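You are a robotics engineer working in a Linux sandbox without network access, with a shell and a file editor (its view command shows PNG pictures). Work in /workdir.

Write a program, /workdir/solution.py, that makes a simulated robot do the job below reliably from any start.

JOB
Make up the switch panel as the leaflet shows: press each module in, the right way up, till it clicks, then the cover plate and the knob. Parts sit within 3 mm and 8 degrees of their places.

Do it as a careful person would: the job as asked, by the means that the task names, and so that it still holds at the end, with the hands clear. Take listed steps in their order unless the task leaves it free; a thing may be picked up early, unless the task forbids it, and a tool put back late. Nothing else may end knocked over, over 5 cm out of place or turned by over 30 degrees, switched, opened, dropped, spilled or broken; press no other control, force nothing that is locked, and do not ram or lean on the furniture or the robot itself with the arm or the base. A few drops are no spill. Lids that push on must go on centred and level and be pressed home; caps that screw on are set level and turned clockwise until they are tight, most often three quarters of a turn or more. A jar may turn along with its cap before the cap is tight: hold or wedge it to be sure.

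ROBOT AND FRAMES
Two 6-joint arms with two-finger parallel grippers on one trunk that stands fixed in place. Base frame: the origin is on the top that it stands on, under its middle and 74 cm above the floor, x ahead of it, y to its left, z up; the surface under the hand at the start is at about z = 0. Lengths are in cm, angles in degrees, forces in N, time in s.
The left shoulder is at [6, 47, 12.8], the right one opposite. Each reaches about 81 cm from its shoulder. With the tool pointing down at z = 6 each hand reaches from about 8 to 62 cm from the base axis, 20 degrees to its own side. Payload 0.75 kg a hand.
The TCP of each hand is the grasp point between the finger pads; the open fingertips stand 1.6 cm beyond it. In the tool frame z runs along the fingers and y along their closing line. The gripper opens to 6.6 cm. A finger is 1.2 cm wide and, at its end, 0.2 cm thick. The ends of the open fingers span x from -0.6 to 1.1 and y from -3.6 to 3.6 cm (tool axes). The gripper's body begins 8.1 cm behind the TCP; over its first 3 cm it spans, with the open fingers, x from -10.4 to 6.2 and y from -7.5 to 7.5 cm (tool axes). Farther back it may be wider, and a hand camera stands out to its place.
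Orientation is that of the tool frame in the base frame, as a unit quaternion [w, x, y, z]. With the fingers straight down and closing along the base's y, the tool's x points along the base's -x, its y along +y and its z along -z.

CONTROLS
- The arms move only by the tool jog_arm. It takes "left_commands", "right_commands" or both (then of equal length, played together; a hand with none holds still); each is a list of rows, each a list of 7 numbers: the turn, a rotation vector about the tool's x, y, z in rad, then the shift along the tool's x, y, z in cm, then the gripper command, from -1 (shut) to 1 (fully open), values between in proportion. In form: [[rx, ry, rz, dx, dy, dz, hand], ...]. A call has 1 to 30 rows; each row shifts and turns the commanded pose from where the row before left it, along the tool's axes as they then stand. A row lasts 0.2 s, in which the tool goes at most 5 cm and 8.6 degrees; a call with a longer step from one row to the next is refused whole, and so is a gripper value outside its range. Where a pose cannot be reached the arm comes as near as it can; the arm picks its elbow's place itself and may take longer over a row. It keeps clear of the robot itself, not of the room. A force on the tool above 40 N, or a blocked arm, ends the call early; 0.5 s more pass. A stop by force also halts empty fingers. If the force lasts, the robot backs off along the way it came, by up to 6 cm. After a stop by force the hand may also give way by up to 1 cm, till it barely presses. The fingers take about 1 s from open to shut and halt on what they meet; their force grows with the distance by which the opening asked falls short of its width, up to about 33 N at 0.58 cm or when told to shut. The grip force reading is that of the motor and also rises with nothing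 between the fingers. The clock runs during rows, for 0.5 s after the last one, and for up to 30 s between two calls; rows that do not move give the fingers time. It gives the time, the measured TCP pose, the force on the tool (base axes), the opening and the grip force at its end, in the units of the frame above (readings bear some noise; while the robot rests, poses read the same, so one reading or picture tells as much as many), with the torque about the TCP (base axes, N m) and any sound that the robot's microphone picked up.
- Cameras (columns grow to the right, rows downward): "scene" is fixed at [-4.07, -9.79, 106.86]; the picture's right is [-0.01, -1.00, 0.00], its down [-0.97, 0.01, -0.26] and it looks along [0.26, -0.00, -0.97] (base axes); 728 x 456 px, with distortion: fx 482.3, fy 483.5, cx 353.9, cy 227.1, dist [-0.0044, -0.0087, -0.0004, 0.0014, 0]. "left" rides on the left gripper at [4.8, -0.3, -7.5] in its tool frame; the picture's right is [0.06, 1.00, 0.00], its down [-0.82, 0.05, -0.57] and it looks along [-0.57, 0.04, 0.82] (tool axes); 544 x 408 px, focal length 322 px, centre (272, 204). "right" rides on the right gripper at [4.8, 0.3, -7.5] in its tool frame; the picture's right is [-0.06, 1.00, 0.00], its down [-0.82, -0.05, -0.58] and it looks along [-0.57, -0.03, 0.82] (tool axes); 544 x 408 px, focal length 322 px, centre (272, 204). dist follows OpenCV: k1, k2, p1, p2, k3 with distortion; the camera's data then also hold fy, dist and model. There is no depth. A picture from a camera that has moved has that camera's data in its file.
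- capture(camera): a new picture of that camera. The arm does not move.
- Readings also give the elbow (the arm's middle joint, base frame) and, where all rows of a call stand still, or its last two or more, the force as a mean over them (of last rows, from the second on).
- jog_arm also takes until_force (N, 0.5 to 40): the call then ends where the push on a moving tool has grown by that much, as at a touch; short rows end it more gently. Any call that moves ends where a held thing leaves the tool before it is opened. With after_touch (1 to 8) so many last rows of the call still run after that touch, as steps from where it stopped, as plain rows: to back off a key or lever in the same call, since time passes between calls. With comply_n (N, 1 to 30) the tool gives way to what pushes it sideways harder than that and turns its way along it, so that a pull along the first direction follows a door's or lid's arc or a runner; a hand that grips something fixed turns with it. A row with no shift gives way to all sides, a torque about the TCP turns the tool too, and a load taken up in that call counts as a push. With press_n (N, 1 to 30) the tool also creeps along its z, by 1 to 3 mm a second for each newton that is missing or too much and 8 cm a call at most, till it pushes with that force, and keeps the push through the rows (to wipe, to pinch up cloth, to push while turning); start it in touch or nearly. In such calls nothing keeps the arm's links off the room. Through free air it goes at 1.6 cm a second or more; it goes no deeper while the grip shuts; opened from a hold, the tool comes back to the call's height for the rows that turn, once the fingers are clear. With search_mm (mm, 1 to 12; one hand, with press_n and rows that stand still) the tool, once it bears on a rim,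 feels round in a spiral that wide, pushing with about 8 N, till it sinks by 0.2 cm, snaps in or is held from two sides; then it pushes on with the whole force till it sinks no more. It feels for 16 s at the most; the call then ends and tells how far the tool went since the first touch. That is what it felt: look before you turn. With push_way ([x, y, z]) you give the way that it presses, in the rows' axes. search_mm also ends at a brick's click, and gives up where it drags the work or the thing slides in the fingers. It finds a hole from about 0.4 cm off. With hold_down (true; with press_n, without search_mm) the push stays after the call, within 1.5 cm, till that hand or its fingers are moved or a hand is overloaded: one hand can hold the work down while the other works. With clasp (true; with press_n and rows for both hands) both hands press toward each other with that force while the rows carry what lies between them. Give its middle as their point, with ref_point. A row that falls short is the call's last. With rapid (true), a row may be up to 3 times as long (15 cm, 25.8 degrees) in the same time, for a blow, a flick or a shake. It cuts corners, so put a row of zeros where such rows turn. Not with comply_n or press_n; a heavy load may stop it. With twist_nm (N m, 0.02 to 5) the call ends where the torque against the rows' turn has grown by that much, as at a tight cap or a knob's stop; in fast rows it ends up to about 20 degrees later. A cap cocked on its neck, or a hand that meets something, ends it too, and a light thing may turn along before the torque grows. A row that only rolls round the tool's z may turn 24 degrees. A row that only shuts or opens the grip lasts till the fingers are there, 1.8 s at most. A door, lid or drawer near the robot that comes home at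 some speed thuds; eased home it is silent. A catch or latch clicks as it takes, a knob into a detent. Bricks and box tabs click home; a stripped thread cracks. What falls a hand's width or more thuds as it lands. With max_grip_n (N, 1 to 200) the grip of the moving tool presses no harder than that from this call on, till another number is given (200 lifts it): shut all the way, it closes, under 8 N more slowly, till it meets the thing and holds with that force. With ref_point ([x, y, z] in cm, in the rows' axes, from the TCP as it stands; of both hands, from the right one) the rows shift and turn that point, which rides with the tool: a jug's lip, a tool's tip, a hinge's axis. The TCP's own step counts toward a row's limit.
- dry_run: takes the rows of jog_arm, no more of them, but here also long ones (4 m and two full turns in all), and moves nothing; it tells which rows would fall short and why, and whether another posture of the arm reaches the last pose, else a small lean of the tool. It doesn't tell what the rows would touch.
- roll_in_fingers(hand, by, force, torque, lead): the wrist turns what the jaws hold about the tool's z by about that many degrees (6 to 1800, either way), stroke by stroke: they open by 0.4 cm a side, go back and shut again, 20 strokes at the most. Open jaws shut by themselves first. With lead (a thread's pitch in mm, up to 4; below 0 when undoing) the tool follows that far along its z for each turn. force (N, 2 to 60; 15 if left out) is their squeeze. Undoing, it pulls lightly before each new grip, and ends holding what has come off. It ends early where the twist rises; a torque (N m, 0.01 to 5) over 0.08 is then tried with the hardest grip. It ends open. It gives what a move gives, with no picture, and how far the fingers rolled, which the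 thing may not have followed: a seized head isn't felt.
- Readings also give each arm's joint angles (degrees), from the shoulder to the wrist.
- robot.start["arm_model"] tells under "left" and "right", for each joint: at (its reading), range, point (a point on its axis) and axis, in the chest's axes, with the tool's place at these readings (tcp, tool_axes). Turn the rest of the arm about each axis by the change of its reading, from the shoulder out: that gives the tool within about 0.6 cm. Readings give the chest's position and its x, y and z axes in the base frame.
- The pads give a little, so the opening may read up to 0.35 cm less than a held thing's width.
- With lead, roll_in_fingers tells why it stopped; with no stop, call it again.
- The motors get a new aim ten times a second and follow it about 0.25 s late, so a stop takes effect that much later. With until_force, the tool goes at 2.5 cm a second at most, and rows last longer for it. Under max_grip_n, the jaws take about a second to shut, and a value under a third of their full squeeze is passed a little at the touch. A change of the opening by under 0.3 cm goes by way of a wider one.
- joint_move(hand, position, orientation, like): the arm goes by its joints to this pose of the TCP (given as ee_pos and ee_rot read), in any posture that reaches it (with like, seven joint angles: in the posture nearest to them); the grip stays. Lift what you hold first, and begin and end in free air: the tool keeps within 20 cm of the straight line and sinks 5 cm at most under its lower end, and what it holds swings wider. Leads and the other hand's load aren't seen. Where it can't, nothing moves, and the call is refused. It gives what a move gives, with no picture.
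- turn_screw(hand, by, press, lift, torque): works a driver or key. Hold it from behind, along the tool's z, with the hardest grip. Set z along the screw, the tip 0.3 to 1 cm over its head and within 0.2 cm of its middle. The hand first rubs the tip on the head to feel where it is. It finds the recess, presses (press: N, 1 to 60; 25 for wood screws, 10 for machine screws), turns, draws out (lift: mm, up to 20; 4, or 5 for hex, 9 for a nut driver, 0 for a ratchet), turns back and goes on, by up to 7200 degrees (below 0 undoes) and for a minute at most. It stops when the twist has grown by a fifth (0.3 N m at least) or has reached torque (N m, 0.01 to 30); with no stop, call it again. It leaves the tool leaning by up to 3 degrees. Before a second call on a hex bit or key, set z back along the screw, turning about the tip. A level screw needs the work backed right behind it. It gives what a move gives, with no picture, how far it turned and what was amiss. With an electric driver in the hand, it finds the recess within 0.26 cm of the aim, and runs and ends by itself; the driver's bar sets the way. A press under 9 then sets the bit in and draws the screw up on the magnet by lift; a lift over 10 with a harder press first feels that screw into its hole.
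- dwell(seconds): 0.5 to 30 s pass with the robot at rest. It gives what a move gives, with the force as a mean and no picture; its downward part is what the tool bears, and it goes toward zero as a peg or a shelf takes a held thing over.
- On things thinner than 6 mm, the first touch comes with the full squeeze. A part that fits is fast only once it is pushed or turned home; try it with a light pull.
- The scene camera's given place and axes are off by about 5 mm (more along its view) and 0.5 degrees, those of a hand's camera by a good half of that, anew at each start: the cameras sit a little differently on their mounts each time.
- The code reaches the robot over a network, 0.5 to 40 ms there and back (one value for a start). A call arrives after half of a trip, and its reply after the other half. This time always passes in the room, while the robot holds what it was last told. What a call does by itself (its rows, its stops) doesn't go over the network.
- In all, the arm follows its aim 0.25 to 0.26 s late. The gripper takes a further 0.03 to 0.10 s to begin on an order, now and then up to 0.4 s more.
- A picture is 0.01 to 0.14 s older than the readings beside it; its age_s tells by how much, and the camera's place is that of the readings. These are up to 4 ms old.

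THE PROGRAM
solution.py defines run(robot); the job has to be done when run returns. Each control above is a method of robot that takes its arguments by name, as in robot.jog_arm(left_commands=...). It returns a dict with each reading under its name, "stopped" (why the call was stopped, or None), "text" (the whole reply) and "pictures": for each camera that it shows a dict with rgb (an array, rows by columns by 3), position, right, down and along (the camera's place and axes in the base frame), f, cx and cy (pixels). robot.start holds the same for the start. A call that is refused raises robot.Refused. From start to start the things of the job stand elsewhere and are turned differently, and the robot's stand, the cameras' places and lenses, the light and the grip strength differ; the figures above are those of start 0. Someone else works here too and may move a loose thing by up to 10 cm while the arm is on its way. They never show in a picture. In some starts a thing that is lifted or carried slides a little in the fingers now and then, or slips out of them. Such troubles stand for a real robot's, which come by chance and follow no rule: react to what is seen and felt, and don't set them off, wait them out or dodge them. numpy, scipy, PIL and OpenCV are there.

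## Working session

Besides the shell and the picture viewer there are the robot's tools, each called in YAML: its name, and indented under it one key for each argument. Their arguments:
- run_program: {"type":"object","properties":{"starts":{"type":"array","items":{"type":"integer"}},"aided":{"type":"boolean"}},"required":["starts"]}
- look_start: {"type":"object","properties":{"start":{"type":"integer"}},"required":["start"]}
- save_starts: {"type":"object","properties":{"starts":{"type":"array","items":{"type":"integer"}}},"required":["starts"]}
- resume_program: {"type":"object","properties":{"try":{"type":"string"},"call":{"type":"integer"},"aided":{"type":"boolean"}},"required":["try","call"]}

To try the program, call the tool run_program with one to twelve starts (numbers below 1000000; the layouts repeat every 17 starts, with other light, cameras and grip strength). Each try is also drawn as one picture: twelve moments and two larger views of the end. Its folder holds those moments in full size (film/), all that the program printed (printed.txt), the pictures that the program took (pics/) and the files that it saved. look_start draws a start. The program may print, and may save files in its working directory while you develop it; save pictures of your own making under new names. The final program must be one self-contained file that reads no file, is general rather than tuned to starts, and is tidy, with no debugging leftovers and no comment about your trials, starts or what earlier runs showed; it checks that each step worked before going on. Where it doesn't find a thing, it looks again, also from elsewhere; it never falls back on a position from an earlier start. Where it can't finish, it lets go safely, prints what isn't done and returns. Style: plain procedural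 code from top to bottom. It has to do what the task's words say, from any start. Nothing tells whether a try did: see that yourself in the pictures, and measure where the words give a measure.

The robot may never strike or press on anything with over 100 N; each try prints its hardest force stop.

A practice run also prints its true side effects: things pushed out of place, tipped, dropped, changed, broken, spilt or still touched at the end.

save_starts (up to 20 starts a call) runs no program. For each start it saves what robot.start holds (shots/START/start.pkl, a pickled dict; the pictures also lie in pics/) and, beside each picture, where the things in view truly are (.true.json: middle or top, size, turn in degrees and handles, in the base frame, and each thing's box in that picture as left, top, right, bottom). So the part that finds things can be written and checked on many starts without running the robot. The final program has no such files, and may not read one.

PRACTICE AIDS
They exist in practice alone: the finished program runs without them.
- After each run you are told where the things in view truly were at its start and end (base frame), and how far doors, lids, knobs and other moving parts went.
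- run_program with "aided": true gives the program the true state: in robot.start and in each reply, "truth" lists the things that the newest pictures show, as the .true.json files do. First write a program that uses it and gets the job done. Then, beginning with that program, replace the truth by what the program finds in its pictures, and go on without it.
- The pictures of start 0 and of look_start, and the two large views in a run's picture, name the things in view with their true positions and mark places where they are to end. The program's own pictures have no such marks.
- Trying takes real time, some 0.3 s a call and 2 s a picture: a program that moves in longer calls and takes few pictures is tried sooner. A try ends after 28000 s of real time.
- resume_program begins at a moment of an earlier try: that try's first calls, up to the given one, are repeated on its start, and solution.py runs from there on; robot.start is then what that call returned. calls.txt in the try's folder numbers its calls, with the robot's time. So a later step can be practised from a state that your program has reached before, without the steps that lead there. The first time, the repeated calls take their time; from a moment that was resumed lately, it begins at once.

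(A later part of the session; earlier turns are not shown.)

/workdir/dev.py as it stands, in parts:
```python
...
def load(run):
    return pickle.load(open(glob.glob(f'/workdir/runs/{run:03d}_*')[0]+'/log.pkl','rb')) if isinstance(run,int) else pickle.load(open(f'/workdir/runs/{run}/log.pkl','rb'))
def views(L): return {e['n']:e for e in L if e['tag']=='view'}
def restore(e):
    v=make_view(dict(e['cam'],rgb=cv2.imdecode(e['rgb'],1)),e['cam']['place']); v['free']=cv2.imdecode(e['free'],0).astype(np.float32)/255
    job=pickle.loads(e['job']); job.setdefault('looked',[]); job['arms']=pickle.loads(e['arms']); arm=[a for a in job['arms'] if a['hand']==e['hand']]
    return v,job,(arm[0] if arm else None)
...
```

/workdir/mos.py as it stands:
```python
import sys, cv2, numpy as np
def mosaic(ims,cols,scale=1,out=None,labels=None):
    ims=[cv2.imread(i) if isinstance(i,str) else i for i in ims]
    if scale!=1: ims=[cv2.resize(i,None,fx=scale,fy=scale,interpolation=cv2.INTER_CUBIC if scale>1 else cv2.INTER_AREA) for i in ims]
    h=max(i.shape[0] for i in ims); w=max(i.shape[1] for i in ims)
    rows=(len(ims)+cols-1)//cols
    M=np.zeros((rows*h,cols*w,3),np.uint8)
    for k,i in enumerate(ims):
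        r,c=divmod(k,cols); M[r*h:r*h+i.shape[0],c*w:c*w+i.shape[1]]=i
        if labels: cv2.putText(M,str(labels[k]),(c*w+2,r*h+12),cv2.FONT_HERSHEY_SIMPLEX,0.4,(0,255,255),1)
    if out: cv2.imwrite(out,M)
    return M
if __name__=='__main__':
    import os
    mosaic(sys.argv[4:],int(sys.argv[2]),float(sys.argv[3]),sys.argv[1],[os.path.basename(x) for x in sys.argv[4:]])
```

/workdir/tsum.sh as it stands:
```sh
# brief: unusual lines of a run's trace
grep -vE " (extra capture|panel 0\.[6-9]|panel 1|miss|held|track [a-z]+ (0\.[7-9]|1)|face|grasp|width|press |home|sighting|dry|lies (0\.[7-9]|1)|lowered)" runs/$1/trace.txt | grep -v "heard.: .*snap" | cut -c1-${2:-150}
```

run_program:
  starts: [100,101,102,103,104,105,106,107,108,109,110,111]
  aided: true

```text
start 100: the program ran to its end; ended at 2635 s after 1026 calls; force stops 0; side effects: none; picture: runs/032_start100/film.png
truly, at the start (base frame, cm): plain rocker module middle [12.2, 21.7, 1.7], turned -60.0 degrees; plain rocker module middle [9.8, -20.3, 1.7], turned -20.0 degrees; plain rocker module middle [27.7, 43.3, 1.7], turned 76.0 degrees; plain rocker module middle [28.3, 35.8, 1.7], turned -106.0 degrees; red-lit rocker module middle [23.7, -10.5, 1.8], turned -38.0 degrees; blank module middle [23.8, 29.6, 1.5], turned -66.0 degrees; fan regulator module middle [40.5, 23.3, 2.1], turned -27.0 degrees; black charger module middle [31.6, 31.0, 1.5], turned -89.0 degrees; amber lamp module middle [20.7, -19.9, 1.7], turned 159.0 degrees; red-lit rocker module middle [24.8, 24.1, 1.8], turned 59.0 degrees; socket module middle [32.9, 23.6, 1.5], turned -128.0 degrees; socket module middle [47.1, 32.9, 1.5], turned 130.0 degrees; grey regulator knob middle [9.6, 35.8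, 0.8], turned 5.0 degrees; white cover plate middle [35.8, -27.6, 2.0], turned -87.0 degrees; beech plate rest middle [35.8, -27.6, 0.8], turned -87.0 degrees
truly, at the end (base frame, cm): plain rocker module middle [31.2, 10.6, 4.7], turned -90.0 degrees; plain rocker module middle [31.2, 8.4, 4.7], turned -90.0 degrees; plain rocker module middle [31.2, 12.9, 4.7], turned -90.0 degrees; plain rocker module middle [31.2, 6.1, 4.7], turned -90.0 degrees; red-lit rocker module middle [23.9, 8.4, 4.8], turned -90.0 degrees; blank module middle [31.2, 1.6, 4.5], turned -90.0 degrees; fan regulator module middle [31.2, -1.7, 5.1], turned -90.0 degrees; black charger module middle [23.8, 12.9, 4.5], turned -90.0 degrees; amber lamp module middle [23.9, 10.6, 4.7], turned -90.0 degrees; red-lit rocker module middle [31.2, 3.9, 4.8], turned -90.0 degrees; socket module middle [23.9, 5.0, 4.5], turned -90.0 degrees; red-lit rocker module middle [23.9, 1.6, 4.8], turned -90.0 degrees; socket module middle [23.9, -1.8, 4.5], turned -90.0 degrees; grey regulator knob middle [9.6, 35.8, 0.8], turned 5.0 degrees; white cover plate middle [35.8, -27.6, 2.0], turned -87.0 degrees; beech plate rest middle [35.8, -27.6, 0.8], turned -87.0 degrees
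limit"]: raise RuntimeError("practice limit")
                                      ^^^^^^^^^^^^^^^^^^^^^^^^^^^^^^^^^^^^
RuntimeError: practice limit

wall 2514 cpu 1001 sim 2635 calls 1026

start 101: the program ran to its end; ended at 1033 s after 788 calls; force stops 0; side effects: none; picture: runs/032_start101/film.png
truly, at the start (base frame, cm): plain rocker module middle [6.2, 9.2, 1.7], turned 44.0 degrees; plain rocker module middle [16.7, 22.5, 1.7], turned -57.0 degrees; plain rocker module middle [41.4, 10.1, 1.7], turned -120.0 degrees; red-lit rocker module middle [8.0, -18.5, 1.8], turned 23.0 degrees; blank module middle [23.0, 31.3, 1.5], turned 62.0 degrees; fan regulator module middle [42.6, -6.2, 2.1], turned -76.0 degrees; black charger module middle [42.7, 20.6, 1.5], turned 14.0 degrees; amber lamp module middle [5.4, -33.3, 1.7], turned 67.0 degrees; red-lit rocker module middle [27.3, 21.3, 1.8], turned 16.0 degrees; socket module middle [26.8, 12.1, 1.5], turned 8.0 degrees; red-lit rocker module middle [20.6, -45.4, 1.8], turned 63.0 degrees; socket module middle [33.9, 32.5, 1.5], turned 78.0 degrees; grey regulator knob middle [11.7, 34.3, 0.8], turned 39.0 degrees; white cover plate middle [37.9, -33.9, 2.0], turned -101.0 degrees; leaflet middle [62.3, -2.8, 13.3], turned -90.0 degrees; beech plate rest middle [37.9, -33.9, 0.8], turned -101.0 degrees
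truly, at the end (base frame, cm): plain rocker module middle [31.1, -3.9, 4.8], turned -90.0 degrees; plain rocker module middle [31.2, -1.6, 4.8], turned -90.0 degrees; plain rocker module middle [31.2, 0.6, 4.8], turned -90.0 degrees; plain rocker module middle [31.2, 2.9, 4.8], turned -90.0 degrees; red-lit rocker module middle [31.2, -6.1, 4.8], turned -90.0 degrees; blank module middle [31.1, -8.3, 4.6], turned 90.0 degrees; fan regulator module middle [31.2, -11.7, 5.1], turned -90.0 degrees; black charger module middle [23.9, 2.9, 4.5], turned -90.0 degrees; amber lamp module middle [23.9, 0.6, 4.7], turned 90.0 degrees; red-lit rocker module middle [23.9, -1.6, 4.8], turned -90.0 degrees; socket module middle [23.9, -11.7, 4.5], turned -90.0 degrees; red-lit rocker module middle [23.8, -8.4, 4.8], turned -90.0 degrees; socket module middle [23.9, -5.0, 4.5], turned -90.0 degrees; grey regulator knob middle [31.2, -11.7, 6.9], turned 142.0 degrees; white cover plate middle [27.5, -5.0, 5.6], turned -90.0 degrees; beech plate rest middle [37.9, -33.9, 0.8], turned -101.0 degrees
wall 771 cpu 52 sim 1033 calls 788

start 102: the program ran to its end; ended at 953 s after 576 calls; force stops 0; side effects: none; picture: runs/032_start102/film.png
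truly, at the start (base frame, cm): plain rocker module middle [12.8, 6.0, 1.7], turned -96.0 degrees; plain rocker module middle [5.5, -19.1, 1.7], turned -83.0 degrees; plain rocker module middle [24.2, 26.2, 1.7], turned -166.0 degrees; plain rocker module middle [30.8, 24.4, 1.7], turned 125.0 degrees; red-lit rocker module middle [15.8, -27.8, 1.8], turned -141.0 degrees; blank module middle [0.8, 13.6, 1.5], turned 61.0 degrees; fan regulator module middle [41.1, 9.9, 2.1], turned 144.0 degrees; black charger module middle [37.9, 19.7, 1.5], turned -89.0 degrees; amber lamp module middle [9.8, -35.3, 1.7], turned -10.0 degrees; red-lit rocker module middle [21.4, 14.8, 1.8], turned 73.0 degrees; socket module middle [30.5, 13.8, 1.5], turned -171.0 degrees; red-lit rocker module middle [25.0, -41.9, 1.8], turned -85.0 degrees; socket module middle [37.9, 27.9, 1.5], turned 76.0 degrees; grey regulator knob middle [7.8, 22.0, 0.8], turned -98.0 degrees; white cover plate middle [36.8, -27.3, 2.0], turned -92.0 degrees; beech plate rest middle [36.8, -27.3, 0.8], turned -92.0 degrees
truly, at the end (base frame, cm): plain rocker module middle [31.2, 0.6, 4.7], turned -90.0 degrees; plain rocker module middle [31.2, -1.6, 4.8], turned -90.0 degrees; plain rocker module middle [31.2, 2.9, 4.7], turned -90.0 degrees; plain rocker module middle [31.2, -3.9, 4.8], turned -90.0 degrees; red-lit rocker module middle [31.1, -6.1, 4.8], turned -90.0 degrees; blank module middle [31.2, -8.4, 4.5], turned 90.0 degrees; fan regulator module middle [31.1, -11.8, 5.1], turned -90.0 degrees; black charger module middle [23.8, 2.9, 4.5], turned -90.0 degrees; amber lamp module middle [23.8, 0.6, 4.7], turned -90.0 degrees; red-lit rocker module middle [23.9, -8.4, 4.8], turned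 -90.0 degrees; socket module middle [23.8, -11.8, 4.5], turned -90.0 degrees; red-lit rocker module middle [23.9, -1.6, 4.8], turned -90.0 degrees; socket module middle [23.8, -5.0, 4.5], turned -90.0 degrees; grey regulator knob middle [31.1, -11.8, 6.9], turned 16.0 degrees; white cover plate middle [27.5, -5.0, 5.6], turned -90.0 degrees; beech plate rest middle [36.8, -27.3, 0.8], turned -92.0 degrees
wall 707 cpu 50 sim 953 calls 576

start 103: the program ran to its end; ended at 971 s after 719 calls; force stops 0; side effects: none; picture: runs/032_start103/film.png
truly, at the start (base frame, cm): plain rocker module middle [23.6, 8.8, 1.7], turned -90.0 degrees; plain rocker module middle [16.1, -32.9, 1.7], turned -180.0 degrees; plain rocker module middle [36.9, 31.0, 1.7], turned -165.0 degrees; plain rocker module middle [43.6, 20.3, 1.7], turned -51.0 degrees; red-lit rocker module middle [9.7, -20.4, 1.8], turned 165.0 degrees; blank module middle [23.3, 22.6, 1.5], turned 127.0 degrees; fan regulator module middle [45.0, 1.0, 2.1], turned 88.0 degrees; black charger module middle [33.4, 23.2, 1.5], turned -29.0 degrees; amber lamp module middle [10.5, -32.6, 1.7], turned 9.0 degrees; red-lit rocker module middle [10.1, 9.3, 1.8], turned -94.0 degrees; socket module middle [30.3, 12.9, 1.5], turned -73.0 degrees; red-lit rocker module middle [38.9, -50.3, 1.8], turned 134.0 degrees; socket module middle [44.0, 13.0, 1.5], turned 119.0 degrees; grey regulator knob middle [20.6, 34.3, 0.8], turned 5.0 degrees; white cover plate middle [38.7, -27.8, 2.0], turned -83.0 degrees; leaflet middle [60.5, -3.1, 13.3], turned -86.0 degrees
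truly, at the end (base frame, cm): plain rocker module middle [31.2, 2.9, 4.7], turned -90.0 degrees; plain rocker module middle [31.2, -3.9, 4.8], turned -90.0 degrees; plain rocker module middle [31.2, 0.6, 4.7], turned -90.0 degrees; plain rocker module middle [31.2, -1.6, 4.8], turned -90.0 degrees; red-lit rocker module middle [23.9, -1.6, 4.8], turned -90.0 degrees; blank module middle [31.1, -8.3, 4.6], turned 90.0 degrees; fan regulator module middle [31.2, -11.7, 5.1], turned -89.0 degrees; black charger module middle [23.9, 2.9, 4.5], turned -90.0 degrees; amber lamp module middle [23.9, 0.6, 4.7], turned 90.0 degrees; red-lit rocker module middle [23.9, -8.4, 4.9], turned -90.0 degrees; socket module middle [23.9, -5.0, 4.5], turned -90.0 degrees; red-lit rocker module middle [31.2, -6.1, 4.8], turned -90.0 degrees; socket module middle [23.9, -11.7, 4.5], turned -90.0 degrees; grey regulator knob middle [31.2, -11.7, 6.9], turned 61.0 degrees; white cover plate middle [27.5, -5.0, 5.6], turned 90.0 degrees; beech plate rest middle [38.7, -27.8, 0.8], turned -83.0 degrees
wall 729 cpu 51 sim 971 calls 719

start 104: the program ran to its end; ended at 994 s after 573 calls; force stops 0; side effects: none; picture: runs/032_start104/film.png
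truly, at the start (base frame, cm): plain rocker module middle [29.6, 11.6, 1.7], turned 100.0 degrees; plain rocker module middle [18.3, -29.1, 1.7], turned -2.0 degrees; plain rocker module middle [43.0, 30.2, 1.7], turned -61.0 degrees; plain rocker module middle [47.2, 22.5, 1.7], turned 64.0 degrees; red-lit rocker module middle [15.6, -18.9, 1.8], turned 93.0 degrees; blank module middle [28.8, 29.2, 1.5], turned 110.0 degrees; fan regulator module middle [39.3, 19.7, 2.1], turned -145.0 degrees; black charger module middle [20.7, 21.0, 1.5], turned -106.0 degrees; amber lamp module middle [7.0, -31.3, 1.7], turned -104.0 degrees; red-lit rocker module middle [8.9, 12.7, 1.8], turned -169.0 degrees; socket module middle [38.8, 11.6, 1.5], turned -101.0 degrees; socket module middle [56.6, 22.8, 1.5], turned 129.0 degrees; grey regulator knob middle [29.1, 21.2, 0.8], turned 100.0 degrees; white cover plate middle [36.2, -33.1, 2.0], turned -100.0 degrees; leaflet middle [59.2, -12.4, 13.3], turned -96.0 degrees; beech plate rest middle [36.2, -33.1, 0.8], turned -100.0 degrees
truly, at the end (base frame, cm): plain rocker module middle [31.2, -3.9, 4.8], turned -90.0 degrees; plain rocker module middle [31.2, -1.6, 4.7], turned -90.0 degrees; plain rocker module middle [31.2, 0.6, 4.7], turned -90.0 degrees; plain rocker module middle [31.2, 2.9, 4.7], turned -90.0 degrees; red-lit rocker module middle [31.2, -6.1, 4.8], turned -90.0 degrees; blank module middle [31.2, -8.4, 4.6], turned 90.0 degrees; fan regulator module middle [31.2, -11.7, 5.1], turned -90.0 degrees; black charger module middle [23.9, 2.9, 4.5], turned -90.0 degrees; amber lamp module middle [23.9, 0.7, 4.7], turned -90.0 degrees; red-lit rocker module middle [23.9, -1.6, 4.8], turned -90.0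 degrees; socket module middle [23.9, -5.0, 4.5], turned -90.0 degrees; red-lit rocker module middle [23.9, -8.4, 4.8], turned -90.0 degrees; socket module middle [23.9, -11.7, 4.5], turned -90.0 degrees; grey regulator knob middle [31.2, -11.7, 6.9], turned 12.0 degrees; white cover plate middle [27.5, -5.0, 5.6], turned -90.0 degrees; beech plate rest middle [36.2, -33.1, 0.8], turned -100.0 degrees
wall 704 cpu 51 sim 994 calls 573

start 105: the program ran to its end; ended at 904 s after 547 calls; force stops 0; side effects: none; picture: runs/032_start105/film.png
truly, at the start (base frame, cm): plain rocker module middle [11.7, 18.4, 1.7], turned 100.0 degrees; plain rocker module middle [14.6, -16.4, 1.7], turned 141.0 degrees; plain rocker module middle [32.0, 43.6, 1.7], turned -99.0 degrees; plain rocker module middle [40.0, 30.2, 1.7], turned -90.0 degrees; red-lit rocker module middle [12.6, -4.6, 1.8], turned 33.0 degrees; blank module middle [24.0, 37.0, 1.5], turned 117.0 degrees; fan regulator module middle [43.7, 22.0, 2.1], turned -87.0 degrees; black charger module middle [29.9, 30.4, 1.5], turned -96.0 degrees; amber lamp module middle [16.5, -24.9, 1.7], turned -40.0 degrees; red-lit rocker module middle [17.2, 25.0, 1.8], turned -159.0 degrees; socket module middle [36.5, 23.1, 1.5], turned -87.0 degrees; red-lit rocker module middle [15.5, -31.8, 1.8], turned 44.0 degrees; socket module middle [41.1, 39.6, 1.5], turned -136.0 degrees; grey regulator knob middle [17.6, 32.3, 0.8], turned -48.0 degrees; white cover plate middle [35.1, -25.9, 2.0], turned -100.0 degrees; beech plate rest middle [35.1, -25.9, 0.8], turned -100.0 degrees
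truly, at the end (base frame, cm): plain rocker module middle [31.2, 8.4, 4.7], turned -90.0 degrees; plain rocker module middle [31.2, 6.1, 4.8], turned -90.0 degrees; plain rocker module middle [31.2, 12.9, 4.8], turned -90.0 degrees; plain rocker module middle [31.2, 10.6, 4.7], turned -90.0 degrees; red-lit rocker module middle [31.2, 3.9, 4.8], turned -90.0 degrees; blank module middle [31.2, 1.6, 4.5], turned 90.0 degrees; fan regulator module middle [31.1, -1.7, 5.1], turned -91.0 degrees; black charger module middle [23.9, 12.9, 4.5], turned -90.0 degrees; amber lamp module middle [23.9, 10.7, 4.8], turned -90.0 degrees; red-lit rocker module middle [23.9, 8.4, 4.8], turned -90.0 degrees; socket module middle [23.8, 5.0, 4.5], turned -89.0 degrees; red-lit rocker module middle [23.9, 1.6, 4.8], turned -90.0 degrees; socket module middle [23.9, -1.7, 4.5], turned -90.0 degrees; grey regulator knob middle [31.1, -1.7, 6.9], turned 13.0 degrees; white cover plate middle [27.5, 5.0, 5.6], turned -90.0 degrees; beech plate rest middle [35.1, -25.9, 0.8], turned -100.0 degrees
wall 667 cpu 46 sim 904 calls 547

start 106: the program ran to its end; ended at 1217 s after 717 calls; force stops 0; side effects: none; picture: runs/032_start106/film.png
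truly, at the start (base frame, cm): plain rocker module middle [17.4, 8.0, 1.7], turned 1.0 degrees; plain rocker module middle [24.3, -25.3, 1.7], turned 111.0 degrees; plain rocker module middle [32.6, 24.7, 1.7], turned 92.0 degrees; plain rocker module middle [39.5, 16.2, 1.7], turned 83.0 degrees; red-lit rocker module middle [11.7, -20.6, 1.8], turned -166.0 degrees; blank module middle [22.9, 32.2, 1.5], turned 18.0 degrees; fan regulator module middle [42.6, 5.9, 2.1], turned 106.0 degrees; black charger module middle [21.9, 21.0, 1.5], turned -97.0 degrees; red-lit rocker module middle [6.7, 10.8, 1.8], turned 65.0 degrees; socket module middle [31.2, 13.8, 1.5], turned -96.0 degrees; red-lit rocker module middle [28.5, -49.8, 1.8], turned 25.0 degrees; socket module middle [42.0, 26.1, 1.5], turned 158.0 degrees; grey regulator knob middle [29.7, 29.2, 0.8], turned 107.0 degrees; white cover plate middle [37.6, -33.4, 2.0], turned -88.0 degrees; leaflet middle [60.3, -7.1, 13.3], turned -95.0 degrees; beech plate rest middle [37.6, -33.4, 0.8], turned -88.0 degrees
truly, at the end (base frame, cm): plain rocker module middle [31.2, -3.9, 4.7], turned -90.0 degrees; plain rocker module middle [31.2, -1.6, 4.7], turned -90.0 degrees; plain rocker module middle [31.2, 0.6, 4.7], turned -90.0 degrees; plain rocker module middle [31.2, 2.9, 4.7], turned -90.0 degrees; red-lit rocker module middle [31.2, -6.1, 4.8], turned -90.0 degrees; blank module middle [31.2, -8.4, 4.5], turned -90.0 degrees; fan regulator module middle [31.2, -11.7, 5.1], turned -90.0 degrees; black charger module middle [23.9, 2.9, 4.5], turned -90.0 degrees; amber lamp module middle [23.9, 0.6, 4.7], turned -90.0 degrees; red-lit rocker module middle [23.9, -8.4, 4.8], turned -90.0 degrees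; socket module middle [23.9, -5.0, 4.5], turned -90.0 degrees; red-lit rocker module middle [23.9, -1.6, 4.8], turned -90.0 degrees; socket module middle [23.9, -11.7, 4.5], turned -91.0 degrees; grey regulator knob middle [31.2, -11.7, 6.9], turned -14.0 degrees; white cover plate middle [27.5, -5.0, 5.6], turned 90.0 degrees; beech plate rest middle [37.6, -33.4, 0.8], turned -88.0 degrees
wall 850 cpu 45 sim 1217 calls 717

start 107: the program ran to its end; ended at 1227 s after 726 calls; force stops 0; side effects: none; picture: runs/032_start107/film.png
truly, at the start (base frame, cm): plain rocker module middle [12.4, 3.9, 1.7], turned 66.0 degrees; plain rocker module middle [25.5, -31.3, 1.7], turned 93.0 degrees; plain rocker module middle [33.3, 20.4, 1.7], turned 3.0 degrees; plain rocker module middle [42.8, 5.5, 1.7], turned -173.0 degrees; red-lit rocker module middle [16.8, -28.0, 1.8], turned -19.0 degrees; blank module middle [23.4, 8.8, 1.5], turned -160.0 degrees; fan regulator module middle [40.6, -1.7, 2.1], turned 29.0 degrees; black charger module middle [34.7, 11.5, 1.5], turned -144.0 degrees; red-lit rocker module middle [11.6, -3.1, 1.8], turned 173.0 degrees; socket module middle [30.6, 2.6, 1.5], turned -95.0 degrees; red-lit rocker module middle [27.0, -53.7, 1.8], turned 65.0 degrees; socket module middle [43.7, 15.8, 1.5], turned -107.0 degrees; grey regulator knob middle [11.0, 18.4, 0.8], turned -133.0 degrees; white cover plate middle [39.5, -37.1, 2.0], turned -89.0 degrees; leaflet middle [60.4, -13.9, 13.3], turned -87.0 degrees; beech plate rest middle [39.5, -37.1, 0.8], turned -89.0 degrees
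truly, at the end (base frame, cm): plain rocker module middle [31.2, -9.4, 4.7], turned -90.0 degrees; plain rocker module middle [31.2, -7.1, 4.7], turned -90.0 degrees; plain rocker module middle [31.2, -11.6, 4.7], turned -90.0 degrees; plain rocker module middle [31.2, -13.9, 4.7], turned -90.0 degrees; red-lit rocker module middle [23.9, -11.6, 4.8], turned -90.0 degrees; blank module middle [31.2, -18.4, 4.5], turned -90.0 degrees; fan regulator module middle [31.2, -21.7, 5.1], turned -90.0 degrees; black charger module middle [23.9, -7.1, 4.5], turned -90.0 degrees; amber lamp module middle [23.9, -9.4, 4.7], turned -90.0 degrees; red-lit rocker module middle [23.9, -18.4, 4.8], turned -90.0 degrees; socket module middle [23.9, -15.0, 4.5], turned -90.0 degrees; red-lit rocker module middle [31.2, -16.1, 4.8], turned -90.0 degrees; socket module middle [23.9, -21.7, 4.5], turned -90.0 degrees; grey regulator knob middle [31.2, -21.7, 6.9], turned 138.0 degrees; white cover plate middle [27.5, -15.0, 5.6], turned 90.0 degrees; beech plate rest middle [39.5, -37.1, 0.8], turned -89.0 degrees
wall 867 cpu 54 sim 1227 calls 726

start 108: the program ran to its end; ended at 1102 s after 785 calls; force stops 0; side effects: none; picture: runs/032_start108/film.png
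truly, at the start (base frame, cm): plain rocker module middle [12.0, -7.4, 1.7], turned 130.0 degrees; plain rocker module middle [11.6, -26.1, 1.7], turned -158.0 degrees; plain rocker module middle [28.7, 13.6, 1.7], turned 91.0 degrees; plain rocker module middle [41.4, 7.6, 1.7], turned 160.0 degrees; red-lit rocker module middle [17.2, -29.5, 1.8], turned -28.0 degrees; blank module middle [16.1, 7.8, 1.5], turned -148.0 degrees; fan regulator module middle [41.6, -5.0, 2.1], turned 156.0 degrees; black charger module middle [23.8, 8.5, 1.5], turned 58.0 degrees; amber lamp module middle [18.8, -36.3, 1.7], turned -25.0 degrees; red-lit rocker module middle [14.0, 1.5, 1.8], turned -115.0 degrees; socket module middle [31.6, 5.1, 1.5], turned -93.0 degrees; red-lit rocker module middle [19.4, -57.0, 1.8], turned 48.0 degrees; socket module middle [53.3, 7.5, 1.5], turned 71.0 degrees; grey regulator knob middle [26.6, 26.7, 0.8], turned 115.0 degrees; white cover plate middle [35.4, -46.7, 2.0], turned -88.0 degrees; leaflet middle [56.5, -19.1, 13.3], turned -89.0 degrees
truly, at the end (base frame, cm): plain rocker module middle [31.2, -9.4, 4.7], turned -90.0 degrees; plain rocker module middle [31.2, -7.1, 4.8], turned -90.0 degrees; plain rocker module middle [31.2, -13.9, 4.8], turned -90.0 degrees; plain rocker module middle [31.2, -11.6, 4.7], turned -90.0 degrees; red-lit rocker module middle [23.9, -11.6, 4.8], turned -90.0 degrees; blank module middle [31.2, -18.4, 4.5], turned -90.0 degrees; fan regulator module middle [31.1, -21.8, 5.1], turned -90.0 degrees; black charger module middle [23.9, -7.1, 4.5], turned -90.0 degrees; amber lamp module middle [23.9, -9.4, 4.8], turned -90.0 degrees; red-lit rocker module middle [31.2, -16.1, 4.8], turned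 -90.0 degrees; socket module middle [23.8, -15.0, 4.5], turned -90.0 degrees; red-lit rocker module middle [23.9, -18.4, 4.8], turned -90.0 degrees; socket module middle [23.8, -21.7, 4.5], turned -90.0 degrees; grey regulator knob middle [31.1, -21.8, 6.9], turned -9.0 degrees; white cover plate middle [27.5, -15.0, 5.6], turned 90.0 degrees; beech plate rest middle [35.4, -46.7, 0.8], turned -88.0 degrees
wall 821 cpu 64 sim 1102 calls 785

start 109: the program ran to its end; ended at 995 s after 590 calls; force stops 0; side effects: none; picture: runs/032_start109/film.png
truly, at the start (base frame, cm): plain rocker module middle [12.9, 0.8, 1.7], turned 22.0 degrees; plain rocker module middle [4.6, -27.6, 1.7], turned -43.0 degrees; plain rocker module middle [28.6, 25.1, 1.7], turned 47.0 degrees; plain rocker module middle [48.0, 16.9, 1.7], turned -79.0 degrees; red-lit rocker module middle [14.8, -28.0, 1.8], turned -41.0 degrees; blank module middle [28.9, 14.2, 1.5], turned -127.0 degrees; fan regulator module middle [38.4, 5.9, 2.1], turned 176.0 degrees; black charger module middle [35.4, 18.4, 1.5], turned 69.0 degrees; red-lit rocker module middle [18.3, 14.2, 1.8], turned -171.0 degrees; socket module middle [30.5, 8.0, 1.5], turned -94.0 degrees; red-lit rocker module middle [22.1, -52.3, 1.8], turned -85.0 degrees; socket module middle [37.7, 25.5, 1.5], turned 98.0 degrees; grey regulator knob middle [20.8, 24.8, 0.8], turned 110.0 degrees; white cover plate middle [34.8, -36.8, 2.0], turned -96.0 degrees; leaflet middle [58.2, -14.8, 13.3], turned -92.0 degrees; beech plate rest middle [34.8, -36.8, 0.8], turned -96.0 degrees
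truly, at the end (base frame, cm): plain rocker module middle [31.2, -4.3, 4.8], turned -90.0 degrees; plain rocker module middle [31.2, -2.1, 4.8], turned -90.0 degrees; plain rocker module middle [31.2, -8.8, 4.8], turned -90.0 degrees; plain rocker module middle [31.2, -6.6, 4.8], turned -90.0 degrees; red-lit rocker module middle [31.2, -11.1, 4.9], turned -90.0 degrees; blank module middle [31.2, -13.4, 4.6], turned -90.0 degrees; fan regulator module middle [31.1, -16.8, 5.1], turned -90.0 degrees; black charger module middle [23.9, -2.1, 4.5], turned -90.0 degrees; amber lamp module middle [23.8, -4.4, 4.7], turned 90.0 degrees; red-lit rocker module middle [23.9, -6.7, 4.8], turned -90.0 degrees; socket module middle [23.8, -10.0, 4.5], turned -90.0 degrees; red-lit rocker module middle [23.9, -13.4, 4.8], turned -90.0 degrees; socket module middle [23.8, -16.7, 4.5], turned -90.0 degrees; grey regulator knob middle [31.1, -16.8, 6.9], turned -164.0 degrees; white cover plate middle [27.5, -10.0, 5.6], turned 90.0 degrees; beech plate rest middle [34.8, -36.8, 0.8], turned -96.0 degrees
wall 723 cpu 51 sim 996 calls 590

start 110: the program ran to its end; ended at 1016 s after 752 calls; force stops 0; side effects: none; picture: runs/032_start110/film.png
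truly, at the start (base frame, cm): plain rocker module middle [22.0, 8.0, 1.7], turned 176.0 degrees; plain rocker module middle [7.0, -34.8, 1.7], turned -11.0 degrees; plain rocker module middle [15.0, 24.2, 1.7], turned -119.0 degrees; plain rocker module middle [36.6, 17.5, 1.7], turned 84.0 degrees; red-lit rocker module middle [2.5, -20.8, 1.8], turned 90.0 degrees; blank module middle [22.8, 19.4, 1.5], turned -87.0 degrees; fan regulator module middle [39.0, 9.0, 2.1], turned -63.0 degrees; black charger module middle [29.3, 11.6, 1.5], turned 172.0 degrees; amber lamp module middle [12.8, -29.4, 1.7], turned -116.0 degrees; red-lit rocker module middle [3.3, 11.4, 1.8], turned 65.0 degrees; socket module middle [37.7, -1.3, 1.5], turned -174.0 degrees; red-lit rocker module middle [-4.0, -37.4, 1.8], turned -179.0 degrees; socket module middle [35.3, 24.9, 1.5], turned 171.0 degrees; grey regulator knob middle [8.8, 17.4, 0.8], turned -133.0 degrees; white cover plate middle [29.2, -35.7, 2.0], turned -87.0 degrees; beech plate rest middle [29.2, -35.7, 0.8], turned -87.0 degrees
truly, at the end (base frame, cm): plain rocker module middle [26.1, -4.4, 4.8], turned -90.0 degrees; plain rocker module middle [26.2, -8.9, 4.7], turned -90.0 degrees; plain rocker module middle [26.2, -2.1, 4.8], turned -90.0 degrees; plain rocker module middle [26.2, -6.6, 4.8], turned -90.0 degrees; red-lit rocker module middle [18.9, -6.6, 4.9], turned -90.0 degrees; blank module middle [26.2, -13.4, 4.5], turned -90.0 degrees; fan regulator module middle [26.1, -16.8, 5.1], turned -90.0 degrees; black charger module middle [18.9, -2.1, 4.5], turned -90.0 degrees; amber lamp module middle [18.9, -4.4, 4.7], turned -90.0 degrees; red-lit rocker module middle [26.2, -11.1, 4.8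], turned -90.0 degrees; socket module middle [18.8, -10.0, 4.5], turned -90.0 degrees; red-lit rocker module middle [18.9, -13.4, 4.8], turned -90.0 degrees; socket module middle [18.9, -16.7, 4.5], turned -90.0 degrees; grey regulator knob middle [26.1, -16.8, 6.9], turned 136.0 degrees; white cover plate middle [22.5, -10.0, 5.6], turned 90.0 degrees; beech plate rest middle [29.2, -35.7, 0.8], turned -87.0 degrees
wall 775 cpu 58 sim 1016 calls 752

start 111: the program ran to its end; ended at 1089 s after 834 calls; force stops 0; side effects: none; picture: runs/032_start111/film.png
truly, at the start (base frame, cm): plain rocker module middle [11.9, 5.3, 1.7], turned 150.0 degrees; plain rocker module middle [8.1, -20.3, 1.7], turned 7.0 degrees; plain rocker module middle [27.8, 30.3, 1.7], turned -168.0 degrees; plain rocker module middle [53.8, 15.8, 1.7], turned -137.0 degrees; red-lit rocker module middle [6.5, -11.3, 1.8], turned -86.0 degrees; blank module middle [17.9, 21.0, 1.5], turned -177.0 degrees; fan regulator module middle [37.4, 16.6, 2.1], turned 80.0 degrees; black charger module middle [25.0, 21.4, 1.5], turned -109.0 degrees; amber lamp module middle [23.3, -36.8, 1.7], turned -75.0 degrees; red-lit rocker module middle [13.4, 13.0, 1.8], turned 70.0 degrees; socket module middle [26.0, 12.4, 1.5], turned -103.0 degrees; red-lit rocker module middle [10.0, -33.4, 1.8], turned -6.0 degrees; socket module middle [38.5, 30.5, 1.5], turned 94.0 degrees; grey regulator knob middle [30.6, 37.3, 0.8], turned -80.0 degrees; white cover plate middle [37.7, -33.6, 2.0], turned -88.0 degrees; beech plate rest middle [37.7, -33.6, 0.8], turned -88.0 degrees
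truly, at the end (base frame, cm): plain rocker module middle [31.2, -1.6, 4.8], turned -90.0 degrees; plain rocker module middle [31.2, 0.6, 4.7], turned -90.0 degrees; plain rocker module middle [31.2, 2.9, 4.8], turned -90.0 degrees; plain rocker module middle [31.1, -3.9, 4.8], turned -90.0 degrees; red-lit rocker module middle [31.2, -6.1, 4.8], turned -90.0 degrees; blank module middle [31.2, -8.4, 4.6], turned 90.0 degrees; fan regulator module middle [31.1, -11.8, 5.1], turned -90.0 degrees; black charger module middle [23.9, 2.9, 4.5], turned -90.0 degrees; amber lamp module middle [23.9, 0.6, 4.7], turned -90.0 degrees; red-lit rocker module middle [23.9, -1.7, 4.8], turned -90.0 degrees; socket module middle [23.8, -5.0, 4.5], turned -90.0 degrees; red-lit rocker module middle [23.9, -8.4, 4.8], turned -90.0 degrees; socket module middle [23.8, -11.8, 4.5], turned -90.0 degrees; grey regulator knob middle [31.1, -11.8, 6.9], turned 136.0 degrees; white cover plate middle [27.5, -5.0, 5.6], turned 90.0 degrees; beech plate rest middle [37.7, -33.6, 0.8], turned -88.0 degrees
wall 809 cpu 57 sim 1089 calls 834
```

```bash
cd /workdir; awk '/STEP cover/{f=1} f' runs/032_start100/trace.txt | cut -c1-170 | head -50; grep -E " cover 0" runs/032_start100/trace.txt | head
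```

```text
 789 1270.5 STEP cover
 789 1270.5 LOOK FURTHER cover survey 0
 792 1278.0 cover 0.07 0.39 [ -0.02   0.   -88.17  32.43   9.9    1.59]
 792 1278.0 parts [('blank', 36.0, -35.0)]
 792 1278.0 LOOK FURTHER cover survey 45
 795 1283.8 cover 0.12 0.73 [  0.     0.   -86.83  35.77 -27.97   1.6 ]
 795 1283.8 parts [('blank', 36.0, -35.0), ('regulator', 30.0, -21.0), ('regulator', 37.0, -20.0)]
 795 1283.8 LOOK FURTHER cover survey -45
 798 1293.7 cover 0.11 1.00 [  0.    -0.   -86.68  36.4  -28.26   1.6 ]
 798 1293.7 parts [('blank', 36.0, -35.0), ('regulator', 30.0, -21.0), ('regulator', 37.0, -20.0), ('socket', 42.0, -36.0)]
 798 1293.7 LOOK FURTHER cover search [24.    9.93  5.24]
 809 1325.5 LOOK FURTHER cover search [32.    9.81  5.24]
 819 1381.8 LOOK FURTHER cover search [23.86 -0.07  5.24]
 829 1444.4 LOOK FURTHER cover search [31.86 -0.19  5.24]
 839 1506.3 LOOK FURTHER cover search [22.   0.   1.5]
 851 1575.9 LOOK FURTHER cover search [36.   0.   1.5]
 864 1651.4 LOOK FURTHER cover search [22.  14.   1.5]
 874 1706.7 LOOK FURTHER cover search [36.  14.   1.5]
 884 1765.2 LOOK FURTHER cover search [ 22.  -14.    1.5]
 895 1831.9 LOOK FURTHER cover search [8.  0.  1.5]
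 908 1909.2 LOOK FURTHER cover search [ 36.  -14.    1.5]
 918 1975.4 LOOK FURTHER cover search [ 8.  14.   1.5]
 929 2040.1 LOOK FURTHER cover search [50.   0.   1.5]
 940 2101.9 LOOK FURTHER cover search [22.  28.   1.5]
 950 2161.4 LOOK FURTHER cover search [50.  14.   1.5]
 962 2228.6 LOOK FURTHER cover search [36.  28.   1.5]
 972 2286.5 LOOK FURTHER cover search [  8.  -14.    1.5]
 983 2348.3 LOOK FURTHER cover search [ 50.  -14.    1.5]
 993 2411.2 LOOK FURTHER cover search [ 8.  28.   1.5]
1004 2476.8 LOOK FURTHER cover search [50.  28.   1.5]
1014 2533.5 LOOK FURTHER cover search [ 22.  -28.    1.5]
1025 2599.7 LOOK FURTHER cover search [ 36.  -28.    1.5]
1026 2634.6 Traceback (most recent call last):
  File "solution.py", line 2099, in run
    try: _run(_Robot(robot))
         ~~~~^^^^^^^^^^^^^^^
  File "solution.py", line 2048, in run
    step["done"] = do_step(job, step)
                   ~~~~~~~^^^^^^^^^^^
  File "solution.py", line 1980, in do_step
    if holding or not look_further(job, step["kind"]):
                      ~~~~~~~~~~~~^^^^^^^^^^^^^^^^^^^
  File "solution.py", line 1413, in look_further
    search(job, spot, kind)
    ~~~~~~^^^^^^^^^^^^^^^^^
  File "solution.py", line 1369, in search
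    views = [aligned(job, view) for view in look_at(job, spot, 4, 30 if kind == "cover" else 24)]
                                            ~~~~~~~^^^^^^^^^^^^^^^^^^^^^^^^^^^^^^^^^^^^^^^^^^^^^
  File "solution.py", line 1232, in look_at
    views.append(look(arm))
  40   96.2 cover 0.05 0.00 [  -0.     0.  -156.    27.6  -42.8    1.6]
 146  264.7 cover 0.05 0.02 [  -0.     -0.   -155.58   27.77  -43.18    1.6 ]
 394  645.5 cover 0.07 0.31 [ -0.01   0.   -90.05  32.42  10.54   1.59]
 399  654.4 cover 0.12 0.70 [  0.     0.   -86.76  35.79 -27.97   1.6 ]
 407  675.3 cover 0.10 1.00 [  0.    -0.   -86.64  36.4  -28.26   1.6 ]
 792 1278.0 cover 0.07 0.39 [ -0.02   0.   -88.17  32.43   9.9    1.59]
 795 1283.8 cover 0.12 0.73 [  0.     0.   -86.83  35.77 -27.97   1.6 ]
 798 1293.7 cover 0.11 1.00 [  0.    -0.   -86.68  36.4  -28.26   1.6 ]
```

```bash
cd /workdir && cat > t72.py <<'E'
exec(open("dev.py").read())
L=load('032_start100'); V=views(L)
ns=[n for n,e in V.items() if e['hand'] is None]; print(ns)
ims=[]
for n in (ns[0],792,795,798):
    v,job,_=restore(V[n]); im=v['rgb'].astype(np.uint8)[...,::-1].copy(); ims.append(im)
    if n in (ns[0],798): ims.append((np.dstack([v['classes'][...,2],v['classes'][...,0],v['classes'][...,1]+v['classes'][...,3]])*255*(0.4+0.6*v['free'][...,None])).clip(0,255).astype(np.uint8))
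mosaic(ims,2,1.1,'v/a.png')
E
python3 t72.py; bash tsum.sh 032_start100 200 | head -60
```

```text
[5, 40, 146, 394, 399, 407, 792, 795, 798]
   5    6.0 frame 0.44 0.87 [  0.    -0.   -89.86  27.83   5.35   5.15]
  20   43.9 errors [ 0.08  0.17 -0.17 -0.76 -2.5   0.35 -0.31  0.06  0.06 -0.28 -0.01  0.4 ] [  0.    -0.   -89.92  28.52   5.09   5.19]
  38   90.2 errors [-1.52 -0.33 -0.09  2.6   0.96  0.27  0.05  0.07  0.04  0.22  0.2   0.25] [  0.    -0.   -90.82  27.93   4.87   5.24]
  40   96.2 cover 0.05 0.00 [  -0.     0.  -156.    27.6  -42.8    1.6]
  40   96.2 parts [('socket', 34.0, 24.0), ('regulator', 41.0, 24.0), ('socket', 48.0, 34.0), ('red', 25.0, 25.0), ('plain', 10.0, -21.0), ('plain', 12.0, 22.0), ('plain', 28.0, 44.0), ('plain', 29.0,
  40   96.2 STEP plain
  40   96.2 plan plain 5.00 left [28.22 44.32] 4.50 [ 0.   -0.    0.    0.28  0.    2.82] [31.69 12.69  4.44] 0
  74  150.6 STEP plain
  74  150.6 plan plain 5.00 left [12.4 22.1] 4.50 [ 0.   -0.    0.    0.28  0.    2.82] [31.66 10.44  4.44] 0
 105  194.8 STEP plain
 105  194.8 plan plain 5.00 left [28.86 36.67] 4.50 [ 0.   -0.    0.    0.28  0.    2.82] [31.63  8.19  4.44] 0
 109  201.0 track plain 0.03 [-1.8   1.15 -3.48 -0.4  -0.38  0.15]
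 109  201.0 plan plain 9.16 right [ 10.04 -20.78] 4.50 [ 25.05  -0.   178.25  -0.21   0.     2.89] [31.63  8.19  4.44] 0
 144  258.8 STEP plain
 144  258.8 LOOK FURTHER plain survey 0
 146  264.7 cover 0.05 0.02 [  -0.     -0.   -155.58   27.77  -43.18    1.6 ]
 146  264.7 parts [('socket', 33.0, 23.0), ('red', 25.0, 24.0), ('blank', 24.0, 29.0), ('regulator', 41.0, 24.0), ('socket', 48.0, 34.0), ('plain', 38.0, 39.0), ('charger', 32.0, 32.0), ('amber', 21.0
 146  264.7 plan plain 5.00 left [38.12 39.2 ] 4.50 [ 0.   -0.    0.    0.28  0.    2.82] [31.6   5.94  4.44] 0
 175  309.5 STEP red
 175  309.5 plan red 5.00 left [25.37 23.92] 4.50 [ 0.   -0.    0.    0.28  0.    2.82] [31.57  3.69  4.44] 0
 206  363.3 STEP blank
 206  363.3 plan blank 5.09 left [24.57 29.61] 4.50 [  0.    -0.   180.    -0.28   0.     2.82] [31.53  1.44  4.44] 1
 238  410.0 STEP regulator
 238  410.0 plan regulator 5.87 left [41.13 23.02] 4.50 [ 0.   -8.    0.    0.25  0.    2.86] [31.49 -1.93  4.44] 0
 267  451.3 STEP charger
 267  451.3 plan charger 5.03 left [32.41 30.76] 4.50 [ 0.   -0.    0.    0.28  0.    2.82] [24.4  12.8   4.44] 0
 297  494.2 STEP amber
 297  494.2 plan amber 8.63 right [ 21.15 -20.28] 4.50 [ 25.05  -0.   178.25  -0.21   0.     2.89] [24.36 10.55  4.44] 0
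 330  548.3 STEP red
 330  548.3 plan red 8.26 right [ 24.08 -10.53] 4.50 [ 25.05  -0.   178.25  -0.05   0.     3.47] [24.33  8.3   4.44] 0
 361  591.1 STEP socket
 361  591.1 plan socket 5.00 left [33.49 23.31] 4.50 [ 0.   -0.    0.    0.28  0.    2.82] [24.28  4.92  4.44] 0
 392  640.7 STEP red
 392  640.7 LOOK FURTHER red survey 0
 394  645.5 cover 0.07 0.31 [ -0.01   0.   -90.05  32.42  10.54   1.59]
 394  645.5 parts [('socket', 48.0, 34.0)]
 394  645.5 LOOK FURTHER red look_at [47.97 33.86  1.68]
 396  648.9 LOOK FURTHER red survey 45
 399  654.4 cover 0.12 0.70 [  0.     0.   -86.76  35.79 -27.97   1.6 ]
 399  654.4 parts [('socket', 48.0, 34.0), ('regulator', 30.0, -21.0), ('regulator', 37.0, -20.0)]
 399  654.4 LOOK FURTHER red look_at [ 29.9  -20.52   1.71]
 402  660.9 LOOK FURTHER red look_at [ 35.79 -34.21   1.89]
 404  666.7 LOOK FURTHER red survey -45
 407  675.3 cover 0.10 1.00 [  0.    -0.   -86.64  36.4  -28.26   1.6 ]
 407  675.3 parts [('socket', 48.0, 34.0), ('socket', 42.0, -36.0)]
 407  675.3 LOOK FURTHER red look_at [ 41.79 -36.04   1.67]
 410  682.7 LOOK FURTHER red look_at [22.   0.   1.5]
 413  692.5 LOOK FURTHER red look_at [ 35.23 -19.92   1.67]
 416  701.8 LOOK FURTHER red look_at [36.   0.   1.5]
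 419  712.8 LOOK FURTHER red look_at [22.  14.   1.5]
 421  716.7 LOOK FURTHER red look_at [36.  14.   1.5]
 423  719.2 LOOK FURTHER red look_at [ 22.  -14.    1.5]
 426  726.4 LOOK FURTHER red look_at [8.  0.  1.5]
 429  736.7 LOOK FURTHER red look_at [ 36.  -14.    1.5]
 432  745.8 LOOK FURTHER red look_at [ 8.  14.   1.5]
 435  755.5 LOOK FURTHER red look_at [50.   0.   1.5]
 438  763.8 LOOK FURTHER red look_at [22.  28.   1.5]
 440  769.9 LOOK FURTHER red look_at [50.  14.   1.5]
 442  777.3 LOOK FURTHER red look_at [36.  28.   1.5]
 444  783.3 LOOK FURTHER red look_at [  8.  -14.    1.5]
```

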